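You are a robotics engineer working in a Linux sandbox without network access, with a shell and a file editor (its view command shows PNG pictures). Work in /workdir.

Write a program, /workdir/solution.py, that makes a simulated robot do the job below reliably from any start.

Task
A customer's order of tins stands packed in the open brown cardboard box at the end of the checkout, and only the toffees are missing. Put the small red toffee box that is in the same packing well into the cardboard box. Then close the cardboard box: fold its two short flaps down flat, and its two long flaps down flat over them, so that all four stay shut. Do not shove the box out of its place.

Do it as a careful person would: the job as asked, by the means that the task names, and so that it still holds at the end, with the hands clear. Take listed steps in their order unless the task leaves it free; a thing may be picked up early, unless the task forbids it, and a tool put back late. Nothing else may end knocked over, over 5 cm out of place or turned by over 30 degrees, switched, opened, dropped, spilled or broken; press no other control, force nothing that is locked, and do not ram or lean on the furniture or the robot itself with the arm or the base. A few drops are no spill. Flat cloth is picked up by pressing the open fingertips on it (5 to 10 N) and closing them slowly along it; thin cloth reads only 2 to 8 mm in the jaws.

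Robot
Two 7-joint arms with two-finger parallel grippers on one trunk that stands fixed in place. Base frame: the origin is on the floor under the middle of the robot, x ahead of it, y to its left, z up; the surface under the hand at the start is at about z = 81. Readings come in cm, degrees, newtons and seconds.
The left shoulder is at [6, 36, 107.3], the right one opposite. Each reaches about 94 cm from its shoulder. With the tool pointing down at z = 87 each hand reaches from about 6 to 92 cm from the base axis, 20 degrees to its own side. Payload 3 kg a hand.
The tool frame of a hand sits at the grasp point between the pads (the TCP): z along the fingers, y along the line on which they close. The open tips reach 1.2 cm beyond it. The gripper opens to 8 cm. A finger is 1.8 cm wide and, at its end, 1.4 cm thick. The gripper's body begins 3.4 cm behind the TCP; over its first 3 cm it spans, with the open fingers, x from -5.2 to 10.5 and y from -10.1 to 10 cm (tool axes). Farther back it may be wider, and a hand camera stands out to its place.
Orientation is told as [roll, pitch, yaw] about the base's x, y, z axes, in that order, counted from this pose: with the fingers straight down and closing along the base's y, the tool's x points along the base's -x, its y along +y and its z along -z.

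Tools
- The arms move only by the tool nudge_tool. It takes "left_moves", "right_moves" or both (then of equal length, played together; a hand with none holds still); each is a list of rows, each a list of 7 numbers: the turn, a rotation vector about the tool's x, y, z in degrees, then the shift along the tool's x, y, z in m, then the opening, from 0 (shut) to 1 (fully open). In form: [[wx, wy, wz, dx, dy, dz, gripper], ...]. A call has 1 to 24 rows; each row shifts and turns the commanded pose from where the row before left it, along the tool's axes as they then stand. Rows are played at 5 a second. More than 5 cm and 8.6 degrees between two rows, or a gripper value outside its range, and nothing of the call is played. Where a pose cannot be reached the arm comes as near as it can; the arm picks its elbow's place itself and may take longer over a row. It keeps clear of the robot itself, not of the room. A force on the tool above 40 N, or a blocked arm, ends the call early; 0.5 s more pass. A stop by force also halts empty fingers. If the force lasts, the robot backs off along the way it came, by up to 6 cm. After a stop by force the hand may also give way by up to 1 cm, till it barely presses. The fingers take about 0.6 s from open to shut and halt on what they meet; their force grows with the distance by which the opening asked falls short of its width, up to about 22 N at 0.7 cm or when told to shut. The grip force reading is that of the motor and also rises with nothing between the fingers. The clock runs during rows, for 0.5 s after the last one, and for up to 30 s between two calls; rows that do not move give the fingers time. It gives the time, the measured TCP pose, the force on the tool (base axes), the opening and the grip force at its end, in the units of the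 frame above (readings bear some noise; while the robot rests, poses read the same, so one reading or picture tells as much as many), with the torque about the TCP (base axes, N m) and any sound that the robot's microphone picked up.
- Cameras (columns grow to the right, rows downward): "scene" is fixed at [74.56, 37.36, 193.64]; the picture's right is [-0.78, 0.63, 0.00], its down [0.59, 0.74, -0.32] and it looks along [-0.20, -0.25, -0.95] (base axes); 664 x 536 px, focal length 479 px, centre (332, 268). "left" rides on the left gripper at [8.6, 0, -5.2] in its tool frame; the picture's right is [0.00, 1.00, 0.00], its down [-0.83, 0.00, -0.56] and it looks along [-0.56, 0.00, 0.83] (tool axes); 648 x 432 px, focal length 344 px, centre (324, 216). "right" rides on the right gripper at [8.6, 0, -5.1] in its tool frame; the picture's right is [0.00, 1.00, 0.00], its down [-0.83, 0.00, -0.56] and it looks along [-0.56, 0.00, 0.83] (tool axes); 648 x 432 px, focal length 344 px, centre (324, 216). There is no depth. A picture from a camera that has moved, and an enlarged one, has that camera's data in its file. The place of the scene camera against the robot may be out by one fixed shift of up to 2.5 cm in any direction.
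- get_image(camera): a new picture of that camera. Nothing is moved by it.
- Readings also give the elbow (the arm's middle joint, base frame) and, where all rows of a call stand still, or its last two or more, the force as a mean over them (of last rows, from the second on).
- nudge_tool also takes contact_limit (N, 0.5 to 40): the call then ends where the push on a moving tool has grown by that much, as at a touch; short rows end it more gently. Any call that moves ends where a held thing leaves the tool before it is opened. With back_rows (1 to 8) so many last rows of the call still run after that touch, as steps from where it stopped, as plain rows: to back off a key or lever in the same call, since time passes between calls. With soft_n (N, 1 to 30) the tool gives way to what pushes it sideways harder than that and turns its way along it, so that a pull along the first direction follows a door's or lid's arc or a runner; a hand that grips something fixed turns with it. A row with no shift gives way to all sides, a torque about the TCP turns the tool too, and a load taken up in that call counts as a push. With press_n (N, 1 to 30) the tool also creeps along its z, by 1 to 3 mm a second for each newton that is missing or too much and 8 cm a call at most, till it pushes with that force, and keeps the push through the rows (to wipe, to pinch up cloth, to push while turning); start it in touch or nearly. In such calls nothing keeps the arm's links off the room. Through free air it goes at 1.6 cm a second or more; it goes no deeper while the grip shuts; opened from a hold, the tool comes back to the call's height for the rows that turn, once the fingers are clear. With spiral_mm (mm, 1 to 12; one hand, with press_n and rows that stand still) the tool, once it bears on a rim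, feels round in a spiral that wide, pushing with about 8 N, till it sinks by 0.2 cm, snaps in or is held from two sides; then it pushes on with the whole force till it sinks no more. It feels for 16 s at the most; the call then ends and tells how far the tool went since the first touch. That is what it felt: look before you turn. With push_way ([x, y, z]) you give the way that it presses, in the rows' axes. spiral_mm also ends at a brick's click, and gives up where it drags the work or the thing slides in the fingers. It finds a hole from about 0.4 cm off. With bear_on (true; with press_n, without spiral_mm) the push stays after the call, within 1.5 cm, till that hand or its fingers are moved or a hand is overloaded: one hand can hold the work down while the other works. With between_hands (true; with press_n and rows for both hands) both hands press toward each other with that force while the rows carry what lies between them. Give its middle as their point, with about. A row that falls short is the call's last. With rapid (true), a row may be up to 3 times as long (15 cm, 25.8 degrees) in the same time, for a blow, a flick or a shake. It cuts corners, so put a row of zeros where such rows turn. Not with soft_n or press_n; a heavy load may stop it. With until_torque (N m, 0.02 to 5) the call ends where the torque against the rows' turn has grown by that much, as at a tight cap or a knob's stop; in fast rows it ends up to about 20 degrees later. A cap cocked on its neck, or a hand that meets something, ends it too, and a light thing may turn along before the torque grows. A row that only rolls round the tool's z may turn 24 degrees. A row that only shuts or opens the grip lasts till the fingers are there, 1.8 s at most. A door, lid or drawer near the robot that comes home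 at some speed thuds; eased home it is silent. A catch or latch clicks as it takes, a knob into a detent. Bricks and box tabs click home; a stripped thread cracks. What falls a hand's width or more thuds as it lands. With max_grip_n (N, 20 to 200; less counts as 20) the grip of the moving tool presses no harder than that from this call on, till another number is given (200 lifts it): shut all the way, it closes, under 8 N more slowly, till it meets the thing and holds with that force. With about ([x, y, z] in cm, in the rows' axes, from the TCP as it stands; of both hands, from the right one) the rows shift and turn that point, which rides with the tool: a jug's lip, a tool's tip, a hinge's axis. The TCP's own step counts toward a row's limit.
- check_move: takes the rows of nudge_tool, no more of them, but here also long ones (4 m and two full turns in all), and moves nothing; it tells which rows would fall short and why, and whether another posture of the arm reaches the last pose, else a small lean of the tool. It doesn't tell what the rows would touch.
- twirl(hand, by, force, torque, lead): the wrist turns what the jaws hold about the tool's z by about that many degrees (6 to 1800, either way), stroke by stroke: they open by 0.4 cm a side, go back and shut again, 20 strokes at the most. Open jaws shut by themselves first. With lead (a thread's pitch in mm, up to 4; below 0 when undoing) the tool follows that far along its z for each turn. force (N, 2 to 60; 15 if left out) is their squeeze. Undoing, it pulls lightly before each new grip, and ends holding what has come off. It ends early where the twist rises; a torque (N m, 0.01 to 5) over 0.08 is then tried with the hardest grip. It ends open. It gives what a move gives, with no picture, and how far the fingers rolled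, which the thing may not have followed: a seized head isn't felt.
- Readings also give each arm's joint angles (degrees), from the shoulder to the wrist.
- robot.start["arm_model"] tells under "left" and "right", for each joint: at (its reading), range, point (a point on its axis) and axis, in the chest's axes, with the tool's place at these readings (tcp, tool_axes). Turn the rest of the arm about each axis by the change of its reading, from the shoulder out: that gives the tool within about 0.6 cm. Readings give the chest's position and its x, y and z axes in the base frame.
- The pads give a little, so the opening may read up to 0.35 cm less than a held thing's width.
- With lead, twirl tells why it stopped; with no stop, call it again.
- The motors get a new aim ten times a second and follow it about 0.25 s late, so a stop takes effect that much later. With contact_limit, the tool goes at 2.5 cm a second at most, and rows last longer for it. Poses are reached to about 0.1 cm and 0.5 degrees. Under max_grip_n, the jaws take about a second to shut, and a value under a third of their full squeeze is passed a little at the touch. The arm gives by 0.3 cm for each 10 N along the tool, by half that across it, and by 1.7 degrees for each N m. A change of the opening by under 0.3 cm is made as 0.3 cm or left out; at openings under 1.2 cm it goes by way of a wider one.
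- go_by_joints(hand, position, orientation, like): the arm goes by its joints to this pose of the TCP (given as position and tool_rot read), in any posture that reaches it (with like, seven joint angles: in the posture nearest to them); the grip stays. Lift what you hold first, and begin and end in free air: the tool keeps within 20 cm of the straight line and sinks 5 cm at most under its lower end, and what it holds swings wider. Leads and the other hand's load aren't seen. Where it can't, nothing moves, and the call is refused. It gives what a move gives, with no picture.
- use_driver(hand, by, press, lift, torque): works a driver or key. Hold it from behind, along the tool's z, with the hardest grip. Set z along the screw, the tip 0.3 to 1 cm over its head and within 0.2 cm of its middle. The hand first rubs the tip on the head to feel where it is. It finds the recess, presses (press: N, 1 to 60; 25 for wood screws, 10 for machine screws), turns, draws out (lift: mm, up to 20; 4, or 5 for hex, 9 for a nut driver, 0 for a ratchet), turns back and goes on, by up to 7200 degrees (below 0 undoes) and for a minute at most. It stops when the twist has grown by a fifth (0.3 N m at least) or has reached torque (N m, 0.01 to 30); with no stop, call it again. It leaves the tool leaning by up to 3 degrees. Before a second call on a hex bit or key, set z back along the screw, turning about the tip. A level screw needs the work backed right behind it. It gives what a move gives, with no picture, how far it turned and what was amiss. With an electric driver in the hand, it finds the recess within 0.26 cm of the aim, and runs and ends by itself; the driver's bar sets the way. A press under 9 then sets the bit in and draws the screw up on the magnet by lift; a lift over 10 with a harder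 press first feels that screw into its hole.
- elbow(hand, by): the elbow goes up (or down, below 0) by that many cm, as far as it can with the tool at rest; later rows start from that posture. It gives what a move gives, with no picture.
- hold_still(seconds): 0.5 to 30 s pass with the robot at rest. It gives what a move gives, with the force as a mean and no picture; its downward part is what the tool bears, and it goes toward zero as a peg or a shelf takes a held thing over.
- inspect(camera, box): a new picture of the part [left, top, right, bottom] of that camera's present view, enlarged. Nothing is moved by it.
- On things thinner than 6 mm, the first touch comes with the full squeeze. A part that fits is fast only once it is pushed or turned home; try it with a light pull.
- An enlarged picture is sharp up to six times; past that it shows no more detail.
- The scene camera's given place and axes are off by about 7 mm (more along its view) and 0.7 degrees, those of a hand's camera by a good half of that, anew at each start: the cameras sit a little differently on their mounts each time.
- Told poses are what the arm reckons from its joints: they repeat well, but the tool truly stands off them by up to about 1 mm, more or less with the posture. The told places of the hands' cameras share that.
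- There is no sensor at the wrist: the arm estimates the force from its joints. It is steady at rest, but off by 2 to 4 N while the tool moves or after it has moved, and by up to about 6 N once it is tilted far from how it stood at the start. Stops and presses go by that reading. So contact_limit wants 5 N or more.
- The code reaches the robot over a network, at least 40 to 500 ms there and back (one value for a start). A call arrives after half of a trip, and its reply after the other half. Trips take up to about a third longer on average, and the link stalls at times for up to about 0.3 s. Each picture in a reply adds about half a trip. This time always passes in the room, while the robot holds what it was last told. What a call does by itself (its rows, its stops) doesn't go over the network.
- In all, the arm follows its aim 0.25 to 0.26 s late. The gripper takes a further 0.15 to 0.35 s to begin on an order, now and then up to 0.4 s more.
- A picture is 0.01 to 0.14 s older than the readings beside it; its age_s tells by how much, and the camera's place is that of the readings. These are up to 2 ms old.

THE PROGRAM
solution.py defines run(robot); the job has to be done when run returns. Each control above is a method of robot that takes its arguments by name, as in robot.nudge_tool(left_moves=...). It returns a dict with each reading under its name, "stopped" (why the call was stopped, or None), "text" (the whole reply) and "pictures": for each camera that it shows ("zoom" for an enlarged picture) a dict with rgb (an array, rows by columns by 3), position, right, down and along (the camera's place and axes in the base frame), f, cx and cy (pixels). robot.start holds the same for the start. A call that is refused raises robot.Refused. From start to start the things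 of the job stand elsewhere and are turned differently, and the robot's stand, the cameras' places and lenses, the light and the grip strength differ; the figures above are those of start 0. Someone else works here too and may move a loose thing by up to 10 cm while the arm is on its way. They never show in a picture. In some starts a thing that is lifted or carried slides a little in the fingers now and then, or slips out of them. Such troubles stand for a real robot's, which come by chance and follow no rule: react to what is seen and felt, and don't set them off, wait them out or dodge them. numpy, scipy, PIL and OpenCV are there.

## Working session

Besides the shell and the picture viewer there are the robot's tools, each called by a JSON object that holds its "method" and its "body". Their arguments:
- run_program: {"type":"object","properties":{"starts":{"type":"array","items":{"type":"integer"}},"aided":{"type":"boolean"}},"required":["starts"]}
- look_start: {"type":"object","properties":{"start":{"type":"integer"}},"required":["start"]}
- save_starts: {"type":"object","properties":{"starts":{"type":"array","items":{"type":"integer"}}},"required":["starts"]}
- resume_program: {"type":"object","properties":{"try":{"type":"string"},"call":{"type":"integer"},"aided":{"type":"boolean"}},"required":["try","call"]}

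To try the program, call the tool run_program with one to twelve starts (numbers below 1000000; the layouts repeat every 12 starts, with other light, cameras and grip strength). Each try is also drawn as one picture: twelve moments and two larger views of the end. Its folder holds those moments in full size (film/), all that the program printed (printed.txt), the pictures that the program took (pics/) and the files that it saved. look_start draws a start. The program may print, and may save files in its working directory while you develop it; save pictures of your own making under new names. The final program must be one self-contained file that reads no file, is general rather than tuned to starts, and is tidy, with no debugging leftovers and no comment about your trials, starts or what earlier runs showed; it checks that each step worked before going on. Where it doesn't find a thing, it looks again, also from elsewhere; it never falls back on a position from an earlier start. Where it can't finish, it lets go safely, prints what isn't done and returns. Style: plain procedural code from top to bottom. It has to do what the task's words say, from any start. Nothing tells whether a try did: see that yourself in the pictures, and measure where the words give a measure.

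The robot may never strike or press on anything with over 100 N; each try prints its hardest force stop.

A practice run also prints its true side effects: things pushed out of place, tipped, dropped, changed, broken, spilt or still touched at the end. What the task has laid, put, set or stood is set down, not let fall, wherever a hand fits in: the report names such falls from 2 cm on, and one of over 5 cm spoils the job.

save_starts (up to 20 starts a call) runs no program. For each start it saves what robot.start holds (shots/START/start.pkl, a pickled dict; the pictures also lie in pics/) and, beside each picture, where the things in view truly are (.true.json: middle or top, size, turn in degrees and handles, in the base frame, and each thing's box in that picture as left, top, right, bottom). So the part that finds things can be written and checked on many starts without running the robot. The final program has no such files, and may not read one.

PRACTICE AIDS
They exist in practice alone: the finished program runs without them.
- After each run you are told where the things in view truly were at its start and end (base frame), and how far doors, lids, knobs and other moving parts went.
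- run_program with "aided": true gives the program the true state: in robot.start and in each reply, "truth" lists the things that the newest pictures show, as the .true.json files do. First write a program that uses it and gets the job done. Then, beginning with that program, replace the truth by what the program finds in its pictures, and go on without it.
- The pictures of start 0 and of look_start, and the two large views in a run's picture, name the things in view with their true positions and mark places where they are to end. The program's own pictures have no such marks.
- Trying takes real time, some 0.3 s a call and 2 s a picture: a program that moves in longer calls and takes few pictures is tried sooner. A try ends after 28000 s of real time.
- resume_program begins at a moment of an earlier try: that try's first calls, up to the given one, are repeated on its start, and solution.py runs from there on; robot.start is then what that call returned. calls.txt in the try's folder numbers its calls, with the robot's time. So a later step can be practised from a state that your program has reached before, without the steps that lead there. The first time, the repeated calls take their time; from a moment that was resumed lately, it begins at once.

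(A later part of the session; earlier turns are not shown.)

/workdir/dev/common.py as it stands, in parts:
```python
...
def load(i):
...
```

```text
[60]  set l [70.1  3.7 91.6] F[0.5 0.2 1.3] w3.14 T[70.1, 3.6, 87.6] y83.0 t0 STOP:stopped in row 2 (left hand): the force on the tool changed  [0.1 0.  0. ]
[66]  out l [ 70.1   3.6 132.9] F[-0.5  0.3  0.7] w8.0
[70] survey
[70] swing 0 -90.0 hand=right score=1.9 room=2.2 lean=17.9 offset=0.0 roll=-90.0 swivel=0.0
[73]  at r [ 44.8   9.7 130. ] F[ 0.5 -1.1  0.9] w8.0 8.342010712515405
[75]  in r [ 44.8   9.5 118.5] F[ 0.7 -0.4  1.1] w8.0
[91]  arc r [ 67.7   6.9 105.1] F[ 2.6 -1.2  0.7] w8.0 | C[ 70.4   6.6  -6.7 -90.    5.    6.    4. ] STOP:stopped in row 14 (right hand): the force on the tool change [-0.1 -0.  -0. ]
[94]  out r [ 67.8   7.  129.9] F[ 1.7 -1.1 -1.4] w8.0
[97] survey
[97] swing 1 -90.0 hand=left score=0.3 room=1.2 lean=41.5 offset=0.0 roll=-90.0 swivel=0.0
[97]  refused l [ 32.   37.6 148.7] F[-1.5  0.3  0.2] w8.0
[102]  at l [ 85.3   5.5 130.1] F[-2.3  1.4  0.2] w8.0 2.006501096885294
[105]  in l [ 86.9   5.  117.3] F[-2.8  1.7  0.5] w8.0
[119]  arc l [ 73.1   6.3 105.1] F[ 0.4 -0.5  1.8] w8.0 | C[ 70.4   6.6  -6.7 -90.  -90.    6.1   4. ] STOP:stopped in row 14 (left hand): the force on the tool changed [ 0.  0. -0.]
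[122]  out l [ 73.1   6.3 130. ] F[-1.5  0.2  1.2] w8.0
[125] survey
[125] swing 2 -90.0 hand=right score=1.6 room=1.8 lean=0.0 offset=0.0 roll=90.0 swivel=0.0
[129]  at r [ 68.9  -6.6 130. ] F[ 2.7 -0.6 -0.8] w8.0 3.3020200623873954
[130]  in r [ 68.8  -6.5 121.4] F[2.2 0.3 1.8] w8.0
[144]  arc r [ 70.5   8.7 105.8] F[ 3.1 -0.9  2.3] w8.0 | C[ 70.4   6.6  -6.7 -90.  -90.  -90.    4.1] STOP:stopped in row 14 (right hand): the force on the tool change heard=thud [-0.1 -0.1  0. ]
[147]  out r [ 70.7   8.9 130. ] F[ 3.  -1.1  0.2] w8.0
[150] survey
[150] swing 3 -90.0 hand=left score=2.4 room=2.8 lean=0.0 offset=0.0 roll=-90.0 swivel=0.0
[154]  at l [ 71.8  19.4 130.1] F[-1.1  0.1  0.3] w8.0 2.7014781395314844
[156]  in l [ 71.9  19.2 121.6] F[-1.7  0.1  0.6] w8.0
[170]  arc l [ 70.1   4.3 105.6] F[ 0.1 -0.9  2.2] w8.0 | C[ 70.4   6.6  -6.7 -90.  -90.  -90.  -90. ] STOP:stopped in row 14 (left hand): the force on the tool changed heard=thud [ 0.   0.  -0.1]
[173]  out l [ 70.2   4.3 130. ] F[-0.9 -0.6  0.9] w8.0
[176] survey
[178] end

start 42: the program ran to its end; ended at 169 s after 70 calls; force stops 0; side effects: none; picture: runs/009_start42/film.png
truly, at the start (base frame, cm): toffee box middle [55.6, -32.9, 87.0], turned 102.0 degrees; cardboard box middle [64.0, 1.6, 92.3], turned -1.0 degrees; sixth cardboard box right flap middle [83.3, 1.2, 110.6], turned to 5.0 degrees (shut -90.0, open 60.0); sixth cardboard box left flap middle [44.5, 2.1, 110.5], turned to 7.0 degrees (shut -90.0, open 60.0); sixth cardboard box front flap middle [63.6, -12.8, 111.0], turned to 6.0 degrees (shut -90.0, open 60.0); sixth cardboard box back flap middle [64.3, 15.8, 111.0], turned to 4.0 degrees (shut -90.0, open 60.0); folded carrier middle [51.2, -53.3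, 108.9], turned -2.0 degrees; folded carrier middle [51.1, -55.2, 108.9], turned -1.0 degrees
truly, at the end (base frame, cm): cardboard box middle [64.0, 1.6, 92.3], turned -1.0 degrees; sixth cardboard box right flap middle [75.8, 1.4, 103.7], turned to -90.0 degrees (shut -90.0, open 60.0); sixth cardboard box left flap middle [52.1, 1.9, 103.7], turned to -90.0 degrees (shut -90.0, open 60.0); sixth cardboard box front flap middle [63.8, -5.3, 104.2], turned to -90.0 degrees (shut -90.0, open 60.0); sixth cardboard box back flap middle [64.2, 8.5, 104.2], turned to -90.0 degrees (shut -90.0, open 60.0)
truly, parts that move: sixth cardboard box right flap turns from -90 (shut) to 60 (open) degrees: 5 at the start, -90 to 5 on the way, -90 at the end; sixth cardboard box left flap turns from -90 (shut) to 60 (open) degrees: 7 at the start, -90 to 36.1 on the way, -90 at the end; sixth cardboard box front flap turns from -90 (shut) to 60 (open) degrees: 6 at the start, -90 to 6.1 on the way, -90 at the end; sixth cardboard box back flap turns from -90 (shut) to 60 (open) degrees: 4 at the start, -90 to 4.1 on the way, -90 at the end
.6 -32.9  91. ] F[ 2.  -0.4 -0.6] w8.0
[40]  grip r [ 55.6 -32.9  91. ] F[ 2.1 -0.7 -0.3] w3.15
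[45]  lifted r [ 55.7 -36.4 133.1] F[ 1.9 -0.3 -3. ] w3.15 T[55.6, -36.4, 129.1] y102.0 t1
[49]  carried r [ 67.    1.6 133. ] F[ 1.4 -2.8 -2.1] w3.15 T[68.0, 2.2, 129.2] y29.0 t18 3.15511663503203
[52]  in r [67.   1.6 94.6] F[ 1.4  1.  -1.5] w3.15 T[66.9, 1.6, 90.6] y28.0 t1
[54]  set r [67.   1.6 91.6] F[0.9 0.  1.2] w3.15 T[66.9, 1.6, 87.6] y28.0 t0 STOP:stopped in row 2 (right hand): the force on the tool changed [-0.  0.  0.]
[60]  out r [ 67.1   1.5 133. ] F[ 0.5 -0.3  0.7] w8.0
[63] survey
[63] swing 0 -90.0 hand=right score=1.8 room=2.2 lean=18.1 offset=0.0 roll=-90.0 swivel=0.0
[66]  at r [ 38.1   2.3 130. ] F[ 1.  -2.2 -0.3] w8.0 1.5688146890743795
[68]  in r [ 38.1   2.2 118.5] F[ 0.5 -1.9  0.5] w8.0
[84]  arc r [ 61.2   1.7 105.1] F[ 1.8 -0.8  1.2] w8.0 | C[ 64.    1.6  -1.4 -90.    5.    6.    4. ] STOP:stopped in row 14 (right hand): the force on the tool change heard=thud [-0.1 -0.  -0. ]
[87]  out r [ 61.2   1.7 130. ] F[ 0.7  0.5 -2.2] w8.0
[90] survey
[90] swing 1 -90.0 hand=left score=1.1 room=2.0 lean=20.0 offset=5.4 roll=90.0 swivel=0.0
[95]  at l [ 81.    6.9 130. ] F[-0.5 -0.6 -0.8] w8.0 0.33803813844479424
[96]  in l [ 81.1   7.  119.6] F[ 1.2 -0.8 -0.3] w8.0
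[110]  arc l [ 66.9   6.8 105.1] F[2.9 0.7 0.9] w8.0 | C[ 64.    1.6  -1.4 -90.  -90.    6.1   4. ] STOP:stopped in row 14 (left hand): the force on the tool changed [ 0.  -0.  -0.1]
[113]  out l [ 66.9   6.8 129.9] F[ 0.5 -0.1  0.6] w8.0
[117] survey
[117] swing 2 -90.0 hand=right score=1.3 room=1.4 lean=0.0 offset=0.0 roll=90.0 swivel=0.0
[121]  at r [ 63.7 -11.6 130. ] F[ 0.2 -0.7  1. ] w8.0 0.80541815152085
[122]  in r [ 63.6 -11.7 121.5] F[1.7 0.1 0. ] w8.0
[136]  arc r [ 64.1   4.  105.6] F[-1.   0.6  2.9] w8.0 | C[ 64.    1.6  -1.4 -90.  -90.  -90.    4.1] STOP:stopped in row 14 (right hand): the force on the tool change [ 0.   0.1 -0.1]
[139]  out r [ 64.1   3.7 130. ] F[ 0.6 -1.  -0.4] w8.0
[142] survey
[142] swing 3 -90.0 hand=left score=2.4 room=2.8 lean=0.0 offset=0.0 roll=-90.0 swivel=0.0
[145]  at l [ 64.3  14.3 130. ] F[0.1 1.  0.8] w8.0 5.1032237694620175
[146]  in l [ 64.3  14.5 121.6] F[ 2.8  1.8 -2.1] w8.0
[160]  arc l [ 64.   -0.6 105.6] F[2.2 0.7 1.2] w8.0 | C[ 64.    1.6  -1.4 -90.  -90.  -90.  -90. ] STOP:stopped in row 15 (left hand): the force on the tool changed [ 0.   0.1 -0.1]
[163]  out l [ 63.9  -0.8 129.9] F[ 1.8 -0.5 -0.7] w8.0
[166] survey
[169] end

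start 43: the program ran to its end; ended at 170 s after 70 calls; force stops 0; side effects: none; picture: runs/009_start43/film.png
truly, at the start (base frame, cm): toffee box middle [43.3, -30.5, 87.0], turned 120.0 degrees; cardboard box middle [64.3, -4.4, 92.3], turned -4.0 degrees; sixth cardboard box right flap middle [83.6, -5.8, 110.6], turned to 5.0 degrees (shut -90.0, open 60.0); sixth cardboard box left flap middle [44.8, -3.0, 110.5], turned to 7.0 degrees (shut -90.0, open 60.0); sixth cardboard box front flap middle [63.3, -18.8, 111.0], turned to 6.0 degrees (shut -90.0, open 60.0); sixth cardboard box back flap middle [65.3, 9.7, 111.0], turned to 4.0 degrees (shut -90.0, open 60.0)
truly, at the end (base frame, cm): cardboard box middle [64.3, -4.4, 92.3], turned -4.0 degrees; sixth cardboard box right flap middle [76.1, -5.2, 103.7], turned to -90.0 degrees (shut -90.0, open 60.0); sixth cardboard box left flap middle [52.5, -3.6, 103.7], turned to -90.0 degrees (shut -90.0, open 60.0); sixth cardboard box front flap middle [63.8, -11.3, 104.2], turned to -90.0 degrees (shut -90.0, open 60.0); sixth cardboard box back flap middle [64.8, 2.5, 104.2], turned to -90.0 degrees (shut -90.0, open 60.0)
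truly, parts that move: sixth cardboard box right flap turns from -90 (shut) to 60 (open) degrees: 5 at the start, -90 to 5 on the way, -90 at the end; sixth cardboard box left flap turns from -90 (shut) to 60 (open) degrees: 7 at the start, -90 to 36.2 on the way, -90 at the end; sixth cardboard box front flap turns from -90 (shut) to 60 (open) degrees: 6 at the start, -90 to 6.1 on the way, -90 at the end; sixth cardboard box back flap turns from -90 (shut) to 60 (open) degrees: 4 at the start, -90 to 4.1 on the way, -90 at the end
r [ 43.3 -30.5  91. ] F[ 0.2 -0.5  0.6] w3.12 T[43.2, -30.6, 87.0] y120.0 t0
[46]  lifted r [ 43. -34. 133.] F[ 0.7  0.5 -2.5] w3.12 T[43.0, -34.0, 129.0] y120.0 t0
[49]  carried r [ 64.5  -1.4 133. ] F[ 0.   0.  -2.2] w3.12 T[65.2, -1.1, 129.1] y56.0 t11 0.30689409282192964
[52]  in r [64.4 -1.3 94.5] F[ 0.  -0.2 -1.2] w3.12 T[64.4, -1.4, 90.6] y56.0 t0
[55]  set r [64.5 -1.4 91.6] F[ 1.1 -0.7 -0.2] w3.12 T[64.5, -1.5, 87.6] y56.0 t0 STOP:stopped in row 2 (right hand): the force on the tool changed [ 0. -0.  0.]
[60]  out r [ 64.5  -1.3 133. ] F[ 1.3 -0.1 -0.5] w8.0
[63] survey
[63] swing 0 -90.0 hand=right score=1.8 room=2.2 lean=18.2 offset=0.0 roll=-90.0 swivel=0.0
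[66]  at r [ 38.4  -2.5 130. ] F[ 0.6 -1.4  1.1] w8.0 1.7023218779379832
[68]  in r [ 38.5  -2.6 118.5] F[0.6 0.3 0.7] w8.0
[84]  arc r [ 61.7  -4.2 105.2] F[ 0.2 -0.2  0.5] w8.0 | C[ 64.3  -4.4  -4.  -90.    5.    6.    4. ] STOP:stopped in row 13 (right hand): the force on the tool change heard=thud [0.1 0.  0. ]
[87]  out r [ 61.4  -4.2 130. ] F[ 0.1 -0.6 -0.3] w8.0
[89] survey
[89] swing 1 -90.0 hand=right score=1.3 room=2.1 lean=15.5 offset=-5.4 roll=-90.0 swivel=-35.0
[95]  at r [ 81.  -11.2 129.9] F[ 2.  -3.   0.4] w8.0 2.765168278322566
[96]  in r [ 81.  -11.3 120. ] F[ 0.8 -0.6 -1.1] w8.0
[110]  arc r [ 66.7  -9.9 105.2] F[-0.8 -0.9  0. ] w8.0 | C[ 64.3  -4.4  -4.  -90.  -90.    6.1   4. ] STOP:stopped in row 14 (right hand): the force on the tool change [0.1 0.1 0. ]
[113]  out r [ 66.8  -9.9 130. ] F[ 0.  -0.6 -0.1] w8.0
[117] survey
[117] swing 2 -90.0 hand=right score=1.3 room=1.4 lean=0.0 offset=0.0 roll=90.0 swivel=0.0
[121]  at r [ 63.4 -17.7 130. ] F[ 1.4 -0.1 -1.5] w8.0 3.9056865256564324
[124]  in r [ 63.4 -17.6 121.5] F[ 0.5 -0.2  0.2] w8.0
[137]  arc r [ 64.4  -2.1 105.6] F[ 0.7 -0.8  2. ] w8.0 | C[ 64.3  -4.4  -4.  -90.  -90.  -90.    4.1] STOP:stopped in row 12 (right hand): the force on the tool change [-0.  0. -0.]
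[140]  out r [ 64.5  -2.1 130. ] F[ 1.2 -0.4 -1.3] w8.0
[142] survey
[142] swing 3 -90.0 hand=left score=2.4 room=2.8 lean=0.0 offset=0.0 roll=-90.0 swivel=0.0
[146]  at l [ 65.2   8.3 130. ] F[ 1.5  1.1 -0.9] w8.0 5.3968701036773
[148]  in l [ 65.2   8.4 121.6] F[-1.2 -0.8 -1. ] w8.0
[161]  arc l [ 64.1  -6.7 105.6] F[-1.  -0.5  0.1] w8.0 | C[ 64.3  -4.4  -4.  -90.  -90.  -90.  -90. ] STOP:stopped in row 13 (left hand): the force on the tool changed heard=thud [-0.1 -0.  -0.1]
[164]  out l [ 64.3  -6.6 129.9] F[-1.5  0.9 -0.6] w8.0
[167] survey
[170] end

start 44: the program ran to its end; ended at 172 s after 62 calls; force stops 0; side effects: none; picture: runs/009_start44/film.png
truly, at the start (base frame, cm): toffee box middle [42.5, -30.1, 87.0], turned 41.0 degrees; cardboard box middle [63.7, -10.2, 92.3], turned -7.0 degrees; sixth cardboard box right flap middle [82.8, -12.5, 110.6], turned to 5.0 degrees (shut -90.0, open 60.0); sixth cardboard box left flap middle [44.3, -7.9, 110.5], turned to 7.0 degrees (shut -90.0, open 60.0); sixth cardboard box front flap middle [62.0, -24.5, 111.0], turned to 6.0 degrees (shut -90.0, open 60.0); sixth cardboard box back flap middle [65.4, 3.9, 111.0], turned to 4.0 degrees (shut -90.0, open 60.0); folded carrier middle [46.3, -59.1, 108.9], turned -7.0 degrees; folded carrier middle [46.0, -60.9, 108.9], turned -7.0 degrees; folded carrier middle [45.8, -62.8, 108.9], turned -7.0 degrees; folded carrier middle [45.6, -64.7, 108.9], turned -7.0 degrees; folded carrier middle [45.3, -66.6, 108.9], turned -7.0 degrees
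truly, at the end (base frame, cm): toffee box middle [63.8, -10.2, 87.6], turned 173.0 degrees; cardboard box middle [63.7, -10.2, 92.3], turned -7.0 degrees; sixth cardboard box right flap middle [75.5, -11.6, 103.7], turned to -90.0 degrees (shut -90.0, open 60.0); sixth cardboard box left flap middle [51.9, -8.8, 103.7], turned to -90.0 degrees (shut -90.0, open 60.0); sixth cardboard box front flap middle [62.9, -17.0, 104.2], turned to -90.0 degrees (shut -90.0, open 60.0); sixth cardboard box back flap middle [64.5, -3.3, 104.2], turned to -90.0 degrees (shut -90.0, open 60.0)
truly, parts that move: sixth cardboard box right flap turns from -90 (shut) to 60 (open) degrees: 5 at the start, -90 to 5 on the way, -90 at the end; sixth cardboard box left flap turns from -90 (shut) to 60 (open) degrees: 7 at the start, -90 to 7 on the way, -90 at the end; sixth cardboard box front flap turns from -90 (shut) to 60 (open) degrees: 6 at the start, -90 to 6.1 on the way, -90 at the end; sixth cardboard box back flap turns from -90 (shut) to 60 (open) degrees: 4 at the start, -90 to 4.1 on the way, -90 at the end
1  91. ] F[-0.7 -1.5  0.1] w3.16
[33]  lifted r [ 42.1 -33.6 132.9] F[-1.9 -1.5 -1.4] w3.16 T[42.1, -33.6, 129.0] y41.0 t0
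[37]  carried r [ 63.7 -10.2 133.1] F[ 0.7 -1.9 -2. ] w3.16 T[64.8, -9.7, 129.3] y172.0 t16 6.050810974969517
[41]  in r [ 63.9 -10.2  94.5] F[-2.2 -2.6 -1. ] w3.16 T[63.9, -10.2, 90.6] y173.0 t0
[44]  set r [ 63.7 -10.2  91.6] F[-0.4 -2.2  0.4] w3.16 T[63.8, -10.2, 87.6] y173.0 t0 STOP:stopped in row 2 (right hand): the force on the tool changed [ 0. -0. -0.]
[51]  out r [ 63.8 -10.2 132.8] F[ 0.9 -0.5 -1.8] w8.0
[55] survey
[55] swing 0 -90.0 hand=right score=2.4 room=2.7 lean=0.0 offset=0.0 roll=-90.0 swivel=0.0
[59]  at r [ 45.3  -7.9 130. ] F[-0.6 -0.3  0.2] w8.0 0.9863464348904003
[61]  in r [ 45.3  -8.2 120.9] F[-2.5 -1.8 -0.9] w8.0
[75]  arc r [ 61.   -9.8 105.1] F[-1.3 -2.6  0. ] w8.0 | C[ 63.7 -10.2  -6.7 -90.    5.    6.    4. ] STOP:stopped in row 14 (right hand): the force on the tool change heard=thud [ 0.   0.1 -0. ]
[78]  out r [ 61.  -10.  129.9] F[-0.7 -1.9  1.1] w8.0
[81] survey
[81] swing 1 -90.0 hand=right score=1.6 room=2.2 lean=14.0 offset=0.0 roll=-90.0 swivel=-35.0
[88]  at r [ 80.7 -12.5 130.1] F[-1.4 -2.   0.6] w8.0 1.6918098252863452
[90]  in r [ 80.8 -12.6 120. ] F[-1.  -3.2  0.1] w8.0
[104]  arc r [ 66.4 -10.5 105.1] F[-0.5 -0.9  1.8] w8.0 | C[ 63.7 -10.2  -6.7 -90.  -90.    6.1   4. ] STOP:stopped in row 13 (right hand): the force on the tool change heard=thud [ 0.1  0.  -0. ]
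[107]  out r [ 66.5 -10.5 129.9] F[-0.1 -2.5 -0.3] w8.0
[112] survey
[112] swing 2 -90.0 hand=right score=1.4 room=1.4 lean=0.0 offset=0.0 roll=90.0 swivel=0.0
[117]  at r [ 62.1 -23.3 130. ] F[-2.  -1.9 -1.2] w8.0 3.4058492389707413
[119]  in r [ 62.1 -23.4 121.5] F[-1.9 -1.   0.8] w8.0
[133]  arc r [ 64.   -8.  105.6] F[-0.8 -1.3  1.3] w8.0 | C[ 63.7 -10.2  -6.7 -90.  -90.  -90.    4.1] STOP:stopped in row 14 (right hand): the force on the tool change heard=thud [ 0.1 -0.  -0. ]
[136]  out r [ 64.  -8. 130.] F[-1.  -1.2 -0.1] w8.0
[139] survey
[139] swing 3 -90.0 hand=left score=2.4 room=2.8 lean=0.0 offset=0.0 roll=-90.0 swivel=0.0
[144]  at l [ 65.2   2.5 130. ] F[ 1.3 -0.2  0.5] w8.0 0.8468462807712314
[146]  in l [ 65.2   2.5 121.6] F[ 0.7 -0.3  0.3] w8.0
[161]  arc l [ 63.5 -12.5 105.6] F[ 1.8 -0.9  0.9] w8.0 | C[ 63.7 -10.2  -6.7 -90.  -90.  -90.  -90. ] STOP:stopped in row 14 (left hand): the force on the tool changed heard=thud [ 0.  -0.  -0.1]
[164]  out l [ 63.4 -12.6 130. ] F[-1.7 -0.8 -0.8] w8.0
[167] survey
[171] end

start 45: the program ran to its end; ended at 51 s after 22 calls; force stops 0; side effects: none; picture: runs/009_start45/film.png
truly, at the start (base frame, cm): toffee box middle [65.7, -21.2, 87.0], turned 109.0 degrees; cardboard box middle [72.7, 1.0, 92.3], turned -4.0 degrees; sixth cardboard box right flap middle [92.0, -0.3, 110.6], turned to 5.0 degrees (shut -90.0, open 60.0); sixth cardboard box left flap middle [53.2, 2.3, 110.5], turned to 7.0 degrees (shut -90.0, open 60.0); sixth cardboard box front flap middle [71.7, -13.4, 111.0], turned to 6.0 degrees (shut -90.0, open 60.0); sixth cardboard box back flap middle [73.7, 15.1, 111.0], turned to 4.0 degrees (shut -90.0, open 60.0)
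truly, at the end (base frame, cm): cardboard box middle [72.7, 1.0, 92.3], turned -4.0 degrees; sixth cardboard box right flap middle [92.0, -0.3, 110.6], turned to 5.0 degrees (shut -90.0, open 60.0); sixth cardboard box left flap middle [48.6, 2.6, 107.8], turned to 53.2 degrees (shut -90.0, open 60.0); sixth cardboard box front flap middle [71.7, -13.4, 111.0], turned to 6.0 degrees (shut -90.0, open 60.0); sixth cardboard box back flap middle [73.7, 15.1, 111.0], turned to 4.0 degrees (shut -90.0, open 60.0); folded carrier middle [51.6, -56.1, 108.9], turned -4.0 degrees; folded carrier middle [51.5, -58.0, 108.9], turned -4.0 degrees; soup tin middle [59.2, -6.1, 87.1], turned -4.0 degrees; mint box middle [80.7, -29.6, 85.0], turned -4.0 degrees; folded carrier middle [51.3, -59.9, 108.9], turned -4.0 degrees
truly, parts that move: sixth cardboard box right flap turns from -90 (shut) to 60 (open) degrees: 5 at the start, 5 to 5 on the way, 5 at the end; sixth cardboard box left flap turns from -90 (shut) to 60 (open) degrees: 7 at the start, 7 to 53.2 on the way, 53.2 at the end; sixth cardboard box front flap turns from -90 (shut) to 60 (open) degrees: 6 at the start, 6 to 6 on the way, 6 at the end; sixth cardboard box back flap turns from -90 (shut) to 60 (open) degrees: 4 at the start, 4 to 4 on the way, 4 at the end
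[4] survey | C[72.7  1.  -4.   7.   5.   6.   4. ] T[65.7, -21.2, 87.0] y109.0 t0
[4] pack hand=right tilt=-18.0 aside=53.0 room=2.2 score=1.7 score=2.9 room=4.6 cant=0.0 swivel=60.0
[4] swing 0 53.0 hand=right score=2.4 room=3.1 lean=0.0 offset=0.0 roll=-90.0 swivel=0.0
[15]  at r [ 50.5   2.5 130. ] F[ 1.6 -1.   0.7] w8.0 0.48698417078366363
[16]  in r [ 50.4   2.7 121.5] F[ 0.5 -1.7  0.5] w8.0
[23]  arc r [ 40.6   3.3 112.3] F[ 0.5 -1.5  0.9] w8.0 | C[72.7  1.  -4.  53.2  5.   6.   4. ] [ 0.  0. -0.]
[26]  out r [ 40.7   3.3 130. ] F[ 1.5 -1.1 -0.7] w8.0
[28] survey
[28]  plans score=2.9 room=4.6 cant=0.0 swivel=60.0 score=2.3 room=2.2
[32]  over r [ 65.5 -24.9 133. ] F[ 1.8 -1.7  0.3] w8.0
[36]  near r [ 65.5 -22.8 103. ] F[ 0.7 -2.6 -0.7] w8.0
[38]  close r [ 65.7 -21.6  94. ] F[ 0.7  0.  -0.8] w8.0
[40]  down r [ 65.7 -21.2  91. ] F[-1.  -1.7 -0.9] w8.0
[43]  grip r [ 65.7 -21.2  91. ] F[-1.  -1.7  0. ] w3.15
[49]  LOST r [ 65.6 -24.8 125. ] F[-1.1  0.1 -0.4] w0.99 T[57.5, -28.0, 82.6] y109.0 t90 STOP:stopped in row 22 (right hand): the held thing left the tool heard=thud ht joints allow a turn about the tool's z of: [220.0, -140.0]
chest position: [0.01, 0.01, 107.29]
chest axes: [[1.0, -0.0001, -0.0001], [0.0001, 1.0, -0.0001], [0.0001, 0.0001, 1.0]]
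heard: thud
stopped in row 22 (right hand): the held thing left the tool; the commanded pose is now the measured one
[51]  LOST r [ 65.6 -24.8 125. ] F[-1.6 -0.3 -0.3] w0.0
Not done: lost

start 46: the program ran to its end; ended at 170 s after 70 calls; force stops 0; side effects: none; picture: runs/009_start46/film.png
truly, at the start (base frame, cm): toffee box middle [50.6, -16.0, 87.0], turned 128.0 degrees; cardboard box middle [68.6, 16.6, 92.3], turned -3.0 degrees; sixth cardboard box right flap middle [87.9, 15.7, 110.6], turned to 5.0 degrees (shut -90.0, open 60.0); sixth cardboard box left flap middle [49.1, 17.6, 110.5], turned to 7.0 degrees (shut -90.0, open 60.0); sixth cardboard box front flap middle [67.9, 2.2, 111.0], turned to 6.0 degrees (shut -90.0, open 60.0); sixth cardboard box back flap middle [69.3, 30.8, 111.0], turned to 4.0 degrees (shut -90.0, open 60.0)
truly, at the end (base frame, cm): toffee box middle [71.6, 16.5, 87.6], turned 147.0 degrees; cardboard box middle [68.6, 16.6, 92.3], turned -3.0 degrees; sixth cardboard box right flap middle [80.4, 16.0, 103.7], turned to -90.0 degrees (shut -90.0, open 60.0); sixth cardboard box left flap middle [56.8, 17.2, 103.7], turned to -90.0 degrees (shut -90.0, open 60.0); sixth cardboard box front flap middle [68.3, 9.7, 104.2], turned to -90.0 degrees (shut -90.0, open 60.0); sixth cardboard box back flap middle [68.9, 23.5, 104.2], turned to -90.0 degrees (shut -90.0, open 60.0)
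truly, parts that move: sixth cardboard box right flap turns from -90 (shut) to 60 (open) degrees: 5 at the start, -90 to 5 on the way, -90 at the end; sixth cardboard box left flap turns from -90 (shut) to 60 (open) degrees: 7 at the start, -90 to 35.8 on the way, -90 at the end; sixth cardboard box front flap turns from -90 (shut) to 60 (open) degrees: 6 at the start, -90 to 6.1 on the way, -90 at the end; sixth cardboard box back flap turns from -90 (shut) to 60 (open) degrees: 4 at the start, -90 to 4.1 on the way, -90 at the end
 F[0.2 0.4 0.2] w8.0
[40]  grip l [ 50.5 -15.9  91.1] F[-0.4  0.9 -1.4] w3.15
[45]  lifted l [ 50.4 -19.7 132.9] F[ 0.9 -0.8 -2.3] w3.15 T[51.3, -20.7, 129.1] y128.0 t17
[47]  carried l [ 71.7  16.6 133. ] F[ 0.1 -1.  -3. ] w3.15 T[72.5, 16.4, 129.0] y147.0 t12 5.102729891099905
[51]  in l [71.7 16.3 94.5] F[-0.4  0.2 -2.8] w3.15 T[71.8, 16.4, 90.4] y147.0 t0
[53]  set l [71.6 16.5 91.7] F[ 1.2 -0.4 -2. ] w3.15 T[71.6, 16.5, 87.6] y147.0 t0 STOP:stopped in row 2 (left hand): the force on the tool changed  [-0.   0.   0.1]
[59]  out l [ 71.8  16.5 133. ] F[-0.3 -1.2 -1.2] w8.0
[62] survey
[62] swing 0 -90.0 hand=right score=1.9 room=2.2 lean=17.8 offset=0.0 roll=-90.0 swivel=0.0
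[67]  at r [ 42.9  17.7 130.1] F[ 0.6 -0.3 -1.4] w8.0 3.378326561880319
[69]  in r [ 42.9  17.9 118.4] F[-0.2 -0.3 -0.3] w8.0
[86]  arc r [ 65.8  16.7 105.6] F[0.8 0.  1.4] w8.0 | C[ 68.6  16.6  -2.8 -90.    5.    6.    4. ] STOP:stopped in row 14 (right hand): the force on the tool change [-0.   0.1  0.1]
[88]  out r [ 65.8  16.6 129.8] F[ 1.2 -0.8 -2.1] w8.0
[91] survey
[91] swing 1 -90.0 hand=left score=1.2 room=1.8 lean=24.0 offset=0.0 roll=-90.0 swivel=0.0
[95]  at l [ 85.3  16.  130. ] F[ 1.  -0.1 -0.9] w8.0 4.475844846991558
[97]  in l [ 85.4  16.  119.1] F[ 0.2 -0.3 -1.3] w8.0
[111]  arc l [ 71.3  16.5 105.2] F[ 0.6 -0.6  0.3] w8.0 | C[ 68.6  16.6  -2.8 -90.  -90.    6.1   4. ] STOP:stopped in row 14 (left hand): the force on the tool changed [-0.  0.  0.]
[114]  out l [ 71.5  16.5 129.9] F[ 1.6 -0.6 -0.8] w8.0
[117] survey
[117] swing 2 -90.0 hand=right score=2.0 room=2.3 lean=0.0 offset=-3.7 roll=90.0 swivel=0.0
[121]  at r [ 64.1   3.6 130. ] F[ 0.1 -0.7 -0.3] w8.0 1.0008572383610588
[122]  in r [ 64.3   3.6 121.5] F[-0.8 -0.2 -0.3] w8.0
[136]  arc r [ 64.8  18.9 106.2] F[ 1.4 -0.3  2. ] w7.97 | C[ 68.6  16.6  -2.8 -90.  -90.  -90.    4.1] STOP:stopped in row 13 (right hand): the force on the tool change heard=thud [-0.1 -0.1  0.2]
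[139]  out r [ 64.9  18.8 130. ] F[ 1.   0.4 -1.6] w8.0
[142] survey
[142] swing 3 -90.0 hand=left score=2.5 room=2.8 lean=0.0 offset=0.0 roll=-90.0 swivel=0.0
[146]  at l [ 69.3  29.4 129.9] F[-0.3 -0.9 -1.1] w8.0 1.398621866863848
[147]  in l [ 69.1  29.4 121.8] F[1.3 0.1 0.7] w8.0
[161]  arc l [ 68.5  14.4 105.7] F[-0.6 -1.1  0.4] w8.0 | C[ 68.6  16.6  -2.8 -90.  -90.  -90.  -90. ] STOP:stopped in row 13 (left hand): the force on the tool changed [-0.   0.1  0. ]
[164]  out l [ 68.4  14.2 130.1] F[-0.1 -0.5 -0.2] w8.0
[167] survey
[170] end

start 47: the program ran to its end; ended at 145 s after 64 calls; force stops 0; side effects: none; picture: runs/009_start47/film.png
truly, at the start (base frame, cm): toffee box middle [53.6, -6.8, 87.0], turned 109.0 degrees; cardboard box middle [67.5, 23.0, 92.3], turned 4.0 degrees; sixth cardboard box right flap middle [86.7, 24.3, 110.6], turned to 5.0 degrees (shut -90.0, open 60.0); sixth cardboard box left flap middle [48.0, 21.6, 110.5], turned to 7.0 degrees (shut -90.0, open 60.0); sixth cardboard box front flap middle [68.4, 8.6, 111.0], turned to 6.0 degrees (shut -90.0, open 60.0); sixth cardboard box back flap middle [66.5, 37.1, 111.0], turned to 4.0 degrees (shut -90.0, open 60.0)
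truly, at the end (base frame, cm): toffee box middle [67.5, 23.1, 87.6], turned -146.0 degrees; cardboard box middle [67.5, 23.0, 92.3], turned 4.0 degrees; sixth cardboard box right flap middle [79.3, 23.8, 103.7], turned to -90.0 degrees (shut -90.0, open 60.0); sixth cardboard box left flap middle [55.6, 22.2, 103.7], turned to -90.0 degrees (shut -90.0, open 60.0); sixth cardboard box front flap middle [67.9, 16.1, 104.2], turned to -90.0 degrees (shut -90.0, open 60.0); sixth cardboard box back flap middle [67.0, 29.8, 104.2], turned to -90.0 degrees (shut -90.0, open 60.0)
truly, parts that move: sixth cardboard box right flap turns from -90 (shut) to 60 (open) degrees: 5 at the start, -90 to 5 on the way, -90 at the end; sixth cardboard box left flap turns from -90 (shut) to 60 (open) degrees: 7 at the start, -90 to 7 on the way, -90 at the end; sixth cardboard box front flap turns from -90 (shut) to 60 (open) degrees: 6 at the start, -90 to 6.1 on the way, -90 at the end; sixth cardboard box back flap turns from -90 (shut) to 60 (open) degrees: 4 at the start, -90 to 4.1 on the way, -90 at the end
 133. ] F[-0.6 -0.8 -2.5] w3.15 T[55.2, -11.7, 129.3] y107.0 t24
[29]  refused l [ 54.  -10.5 133. ] F[-0.6 -0.8 -2.5] w3.15
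[33]  carried l [ 67.5  23.  133.1] F[-2.  -0.3 -2.7] w3.15 T[68.4, 22.8, 129.2] y-145.0 t13 2.761891915323127
[36]  in l [67.5 23.1 94.6] F[-1.3 -0.2 -3.6] w3.15 T[67.5, 23.1, 90.6] y-146.0 t0
[39]  set l [67.5 23.  91.6] F[-0.2 -1.3 -2.7] w3.15 T[67.6, 23.1, 87.6] y-146.0 t0 STOP:stopped in row 2 (left hand): the force on the tool changed  [ 0.  0. -0.]
[44]  out l [ 67.6  23.  133. ] F[-0.9  0.1 -0.6] w8.01
[47] survey
[47] swing 0 -90.0 hand=left score=2.4 room=2.6 lean=0.0 offset=0.0 roll=90.0 swivel=0.0
[49]  at l [ 49.   21.7 130. ] F[-1.7 -1.8 -0.2] w8.01 0.2973639844809745
[51]  in l [ 49.1  21.8 121. ] F[-2.1 -0.8 -2. ] w8.01
[65]  arc l [ 64.8  22.7 105.2] F[-1.8 -0.3  0.6] w8.01 | C[ 67.5  23.    3.8 -90.    5.    6.    4. ] STOP:stopped in row 12 (left hand): the force on the tool changed heard=thud [ 0.  -0.1  0. ]
[67]  out l [ 64.9  22.9 129.9] F[-1.4 -1.4 -2. ] w8.01
[70] survey
[70] swing 1 -90.0 hand=left score=1.7 room=2.1 lean=16.5 offset=0.0 roll=-90.0 swivel=0.0
[73]  at l [ 84.5  24.3 129.9] F[-0.1 -0.5  0.4] w8.01 1.673830674479927
[75]  in l [ 84.5  24.4 119.8] F[ 0.7 -1.8 -0.8] w8.01
[88]  arc l [ 70.3  23.1 105.1] F[-1.2 -0.8 -0.3] w8.01 | C[ 67.5  23.    3.8 -90.  -90.    6.1   4. ] STOP:stopped in row 13 (left hand): the force on the tool changed heard=thud [ 0.1 -0.1 -0. ]
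[91]  out l [ 70.3  23.2 129.9] F[-1.2 -2.1 -2.7] w8.01
[94] survey
[94] swing 2 -90.0 hand=right score=2.0 room=2.4 lean=0.0 offset=-7.5 roll=90.0 swivel=0.0
[98]  at r [ 60.9   9.3 130. ] F[-1.2  1.3 -0.9] w8.01 1.804410032893374
[99]  in r [ 60.9   9.2 121.6] F[-2.3 -1.3 -1.4] w8.01
[112]  arc r [ 59.7  24.5 106.4] F[-2.2 -0.8 -0.5] w8.01 | C[ 67.5  23.    3.8 -90.  -90.  -90.    4.1] STOP:stopped in row 10 (right hand): the force on the tool change heard=thud [ 0.  -0.1  0.2]
[115]  out r [ 59.8  24.6 130. ] F[-2.7  2.4 -0.6] w8.01
[118] survey
[118] swing 3 -90.0 hand=left score=2.5 room=2.8 lean=0.0 offset=0.0 roll=-90.0 swivel=0.0
[121]  at l [ 66.6  35.7 130. ] F[-1.  -1.2 -0.4] w8.01 0.28864489922573
[123]  in l [ 66.6  35.7 121.6] F[-0.8 -0.6 -1. ] w8.01
[136]  arc l [ 67.6  20.8 105.6] F[ 0.7 -1.  -0.6] w8.01 | C[ 67.5  23.    3.8 -90.  -90.  -90.  -90. ] STOP:stopped in row 12 (left hand): the force on the tool changed heard=thud [-0.  0. -0.]
[139]  out l [ 67.7  20.7 129.9] F[-0.3 -0.7 -2.2] w8.01
[142] survey
[145] end
```

```bash
cd /workdir; cat > dev/ds.py <<'EOF'
import glob,pickle,sys,time
sys.path.insert(0,'dev')
for f in ('a_head','b_arm','d_plan'): exec(open(f'/workdir/dev/parts/{f}.py').read())
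np.set_printoptions(precision=2, suppress=True, linewidth=180)
def keeps(tag='survey',runs='0*'):
    for f in sorted(glob.glob(f'/workdir/runs/{runs}/keep_*_{tag}.pkl')):
        k=pickle.load(open(f,'rb')); k['name']=f.split('/')[-2]+'/'+f.split('/')[-1][5:7]; yield k
def sheet(ims,cols,scale=1,name='dev/a.png',size=(432,648)):
    out=[]
    for im in ims:
        if im.ndim==2: im=np.dstack([im]*3)
        im=im.astype(np.uint8); s=min(size[0]/im.shape[0],size[1]/im.shape[1])
        im=cv2.resize(im,None,fx=s,fy=s,interpolation=cv2.INTER_AREA); c=np.zeros(size+(3,),np.uint8); c[:im.shape[0],:im.shape[1]]=im[:size[0],:size[1]]; out.append(c)
    while len(out)%cols: out.append(0*out[0])
    S=np.vstack([np.hstack(out[i:i+cols]) for i in range(0,len(out),cols)])
    cv2.imwrite(name,cv2.resize(S[...,::-1],None,fx=scale,fy=scale,interpolation=cv2.INTER_AREA))
EOF
cat > dev/v1.py <<'EOF'
exec(open('dev/ds.py').read())
def hues(rgb):
    L=np.log(cv2.GaussianBlur(rgb.astype(np.float32),(0,0),1.0)+4)
    a,b=L[...,0]-L[...,1],L[...,1]-L[...,2]
    g=(np.abs(a)<0.2)&(np.abs(b)<0.2)&(L[...,1]<np.log(235))&(L[...,1]>np.log(50))
    return a,b,np.median(a[g]),np.median(b[g])
ims=[]
for k in keeps():
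    if not k['name'].endswith('/01'): continue
    o=k['name']
    for n,p in k['pictures'].items():
        a,b,ma,mb=hues(p['rgb']); o+=f' {n} {ma:.2f} {mb:.2f}'
        if len(ims)<24: ims.append(np.clip(np.dstack([(a+b)/0.7,(a+b)/0.7,(a+b)/0.7])*255+40,0,255))
    print(o)
sheet(ims,6,0.45)
t=k['toffee']; print(t)
EOF
python dev/v1.py
```

```text
008_start1/01 scene -0.04 -0.06 left 0.01 -0.00 right 0.03 -0.03
008_start5/01 scene -0.04 0.03 left 0.05 0.05 right 0.04 -0.03
008_start8/01 scene 0.01 -0.02 left 0.01 0.02 right 0.04 -0.00
008_start9/01 scene -0.06 0.04 left -0.03 -0.00 right -0.02 -0.03
009_start36/01 scene -0.04 0.05 left 0.01 0.02 right 0.02 0.02
009_start37/01 scene 0.06 0.02 left 0.04 0.07 right 0.01 -0.02
009_start38/01 scene 0.01 -0.03 left -0.03 -0.01 right 0.03 -0.03
009_start39/01 scene 0.00 -0.00 left 0.02 0.00 right 0.01 -0.04
009_start40/01 scene 0.04 -0.00 left -0.01 0.06 right 0.04 0.01
009_start41/01 scene -0.01 0.02 left 0.01 0.04 right 0.03 -0.02
009_start42/01 scene 0.00 0.01 left -0.04 0.00 right 0.03 0.02
009_start43/01 scene 0.05 0.01 left 0.05 0.07 right 0.05 0.03
009_start44/01 scene -0.06 -0.06 left 0.01 0.03 right 0.02 -0.02
009_start45/01 scene 0.02 -0.02 left 0.01 0.02 right -0.02 -0.03
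009_start46/01 scene -0.02 -0.02 left -0.02 -0.02 right -0.01 -0.05
009_start47/01 scene 0.04 -0.03 left 0.03 0.07 right 0.01 -0.04
{'name': 'toffee box', 'centre': [67.5, 23.1, 87.6], 'size': [8.0, 3.2, 12.0], 'yaw': -146.0, 'tilt': 0, 'foot_top_z': [81.6, 93.6]}
```

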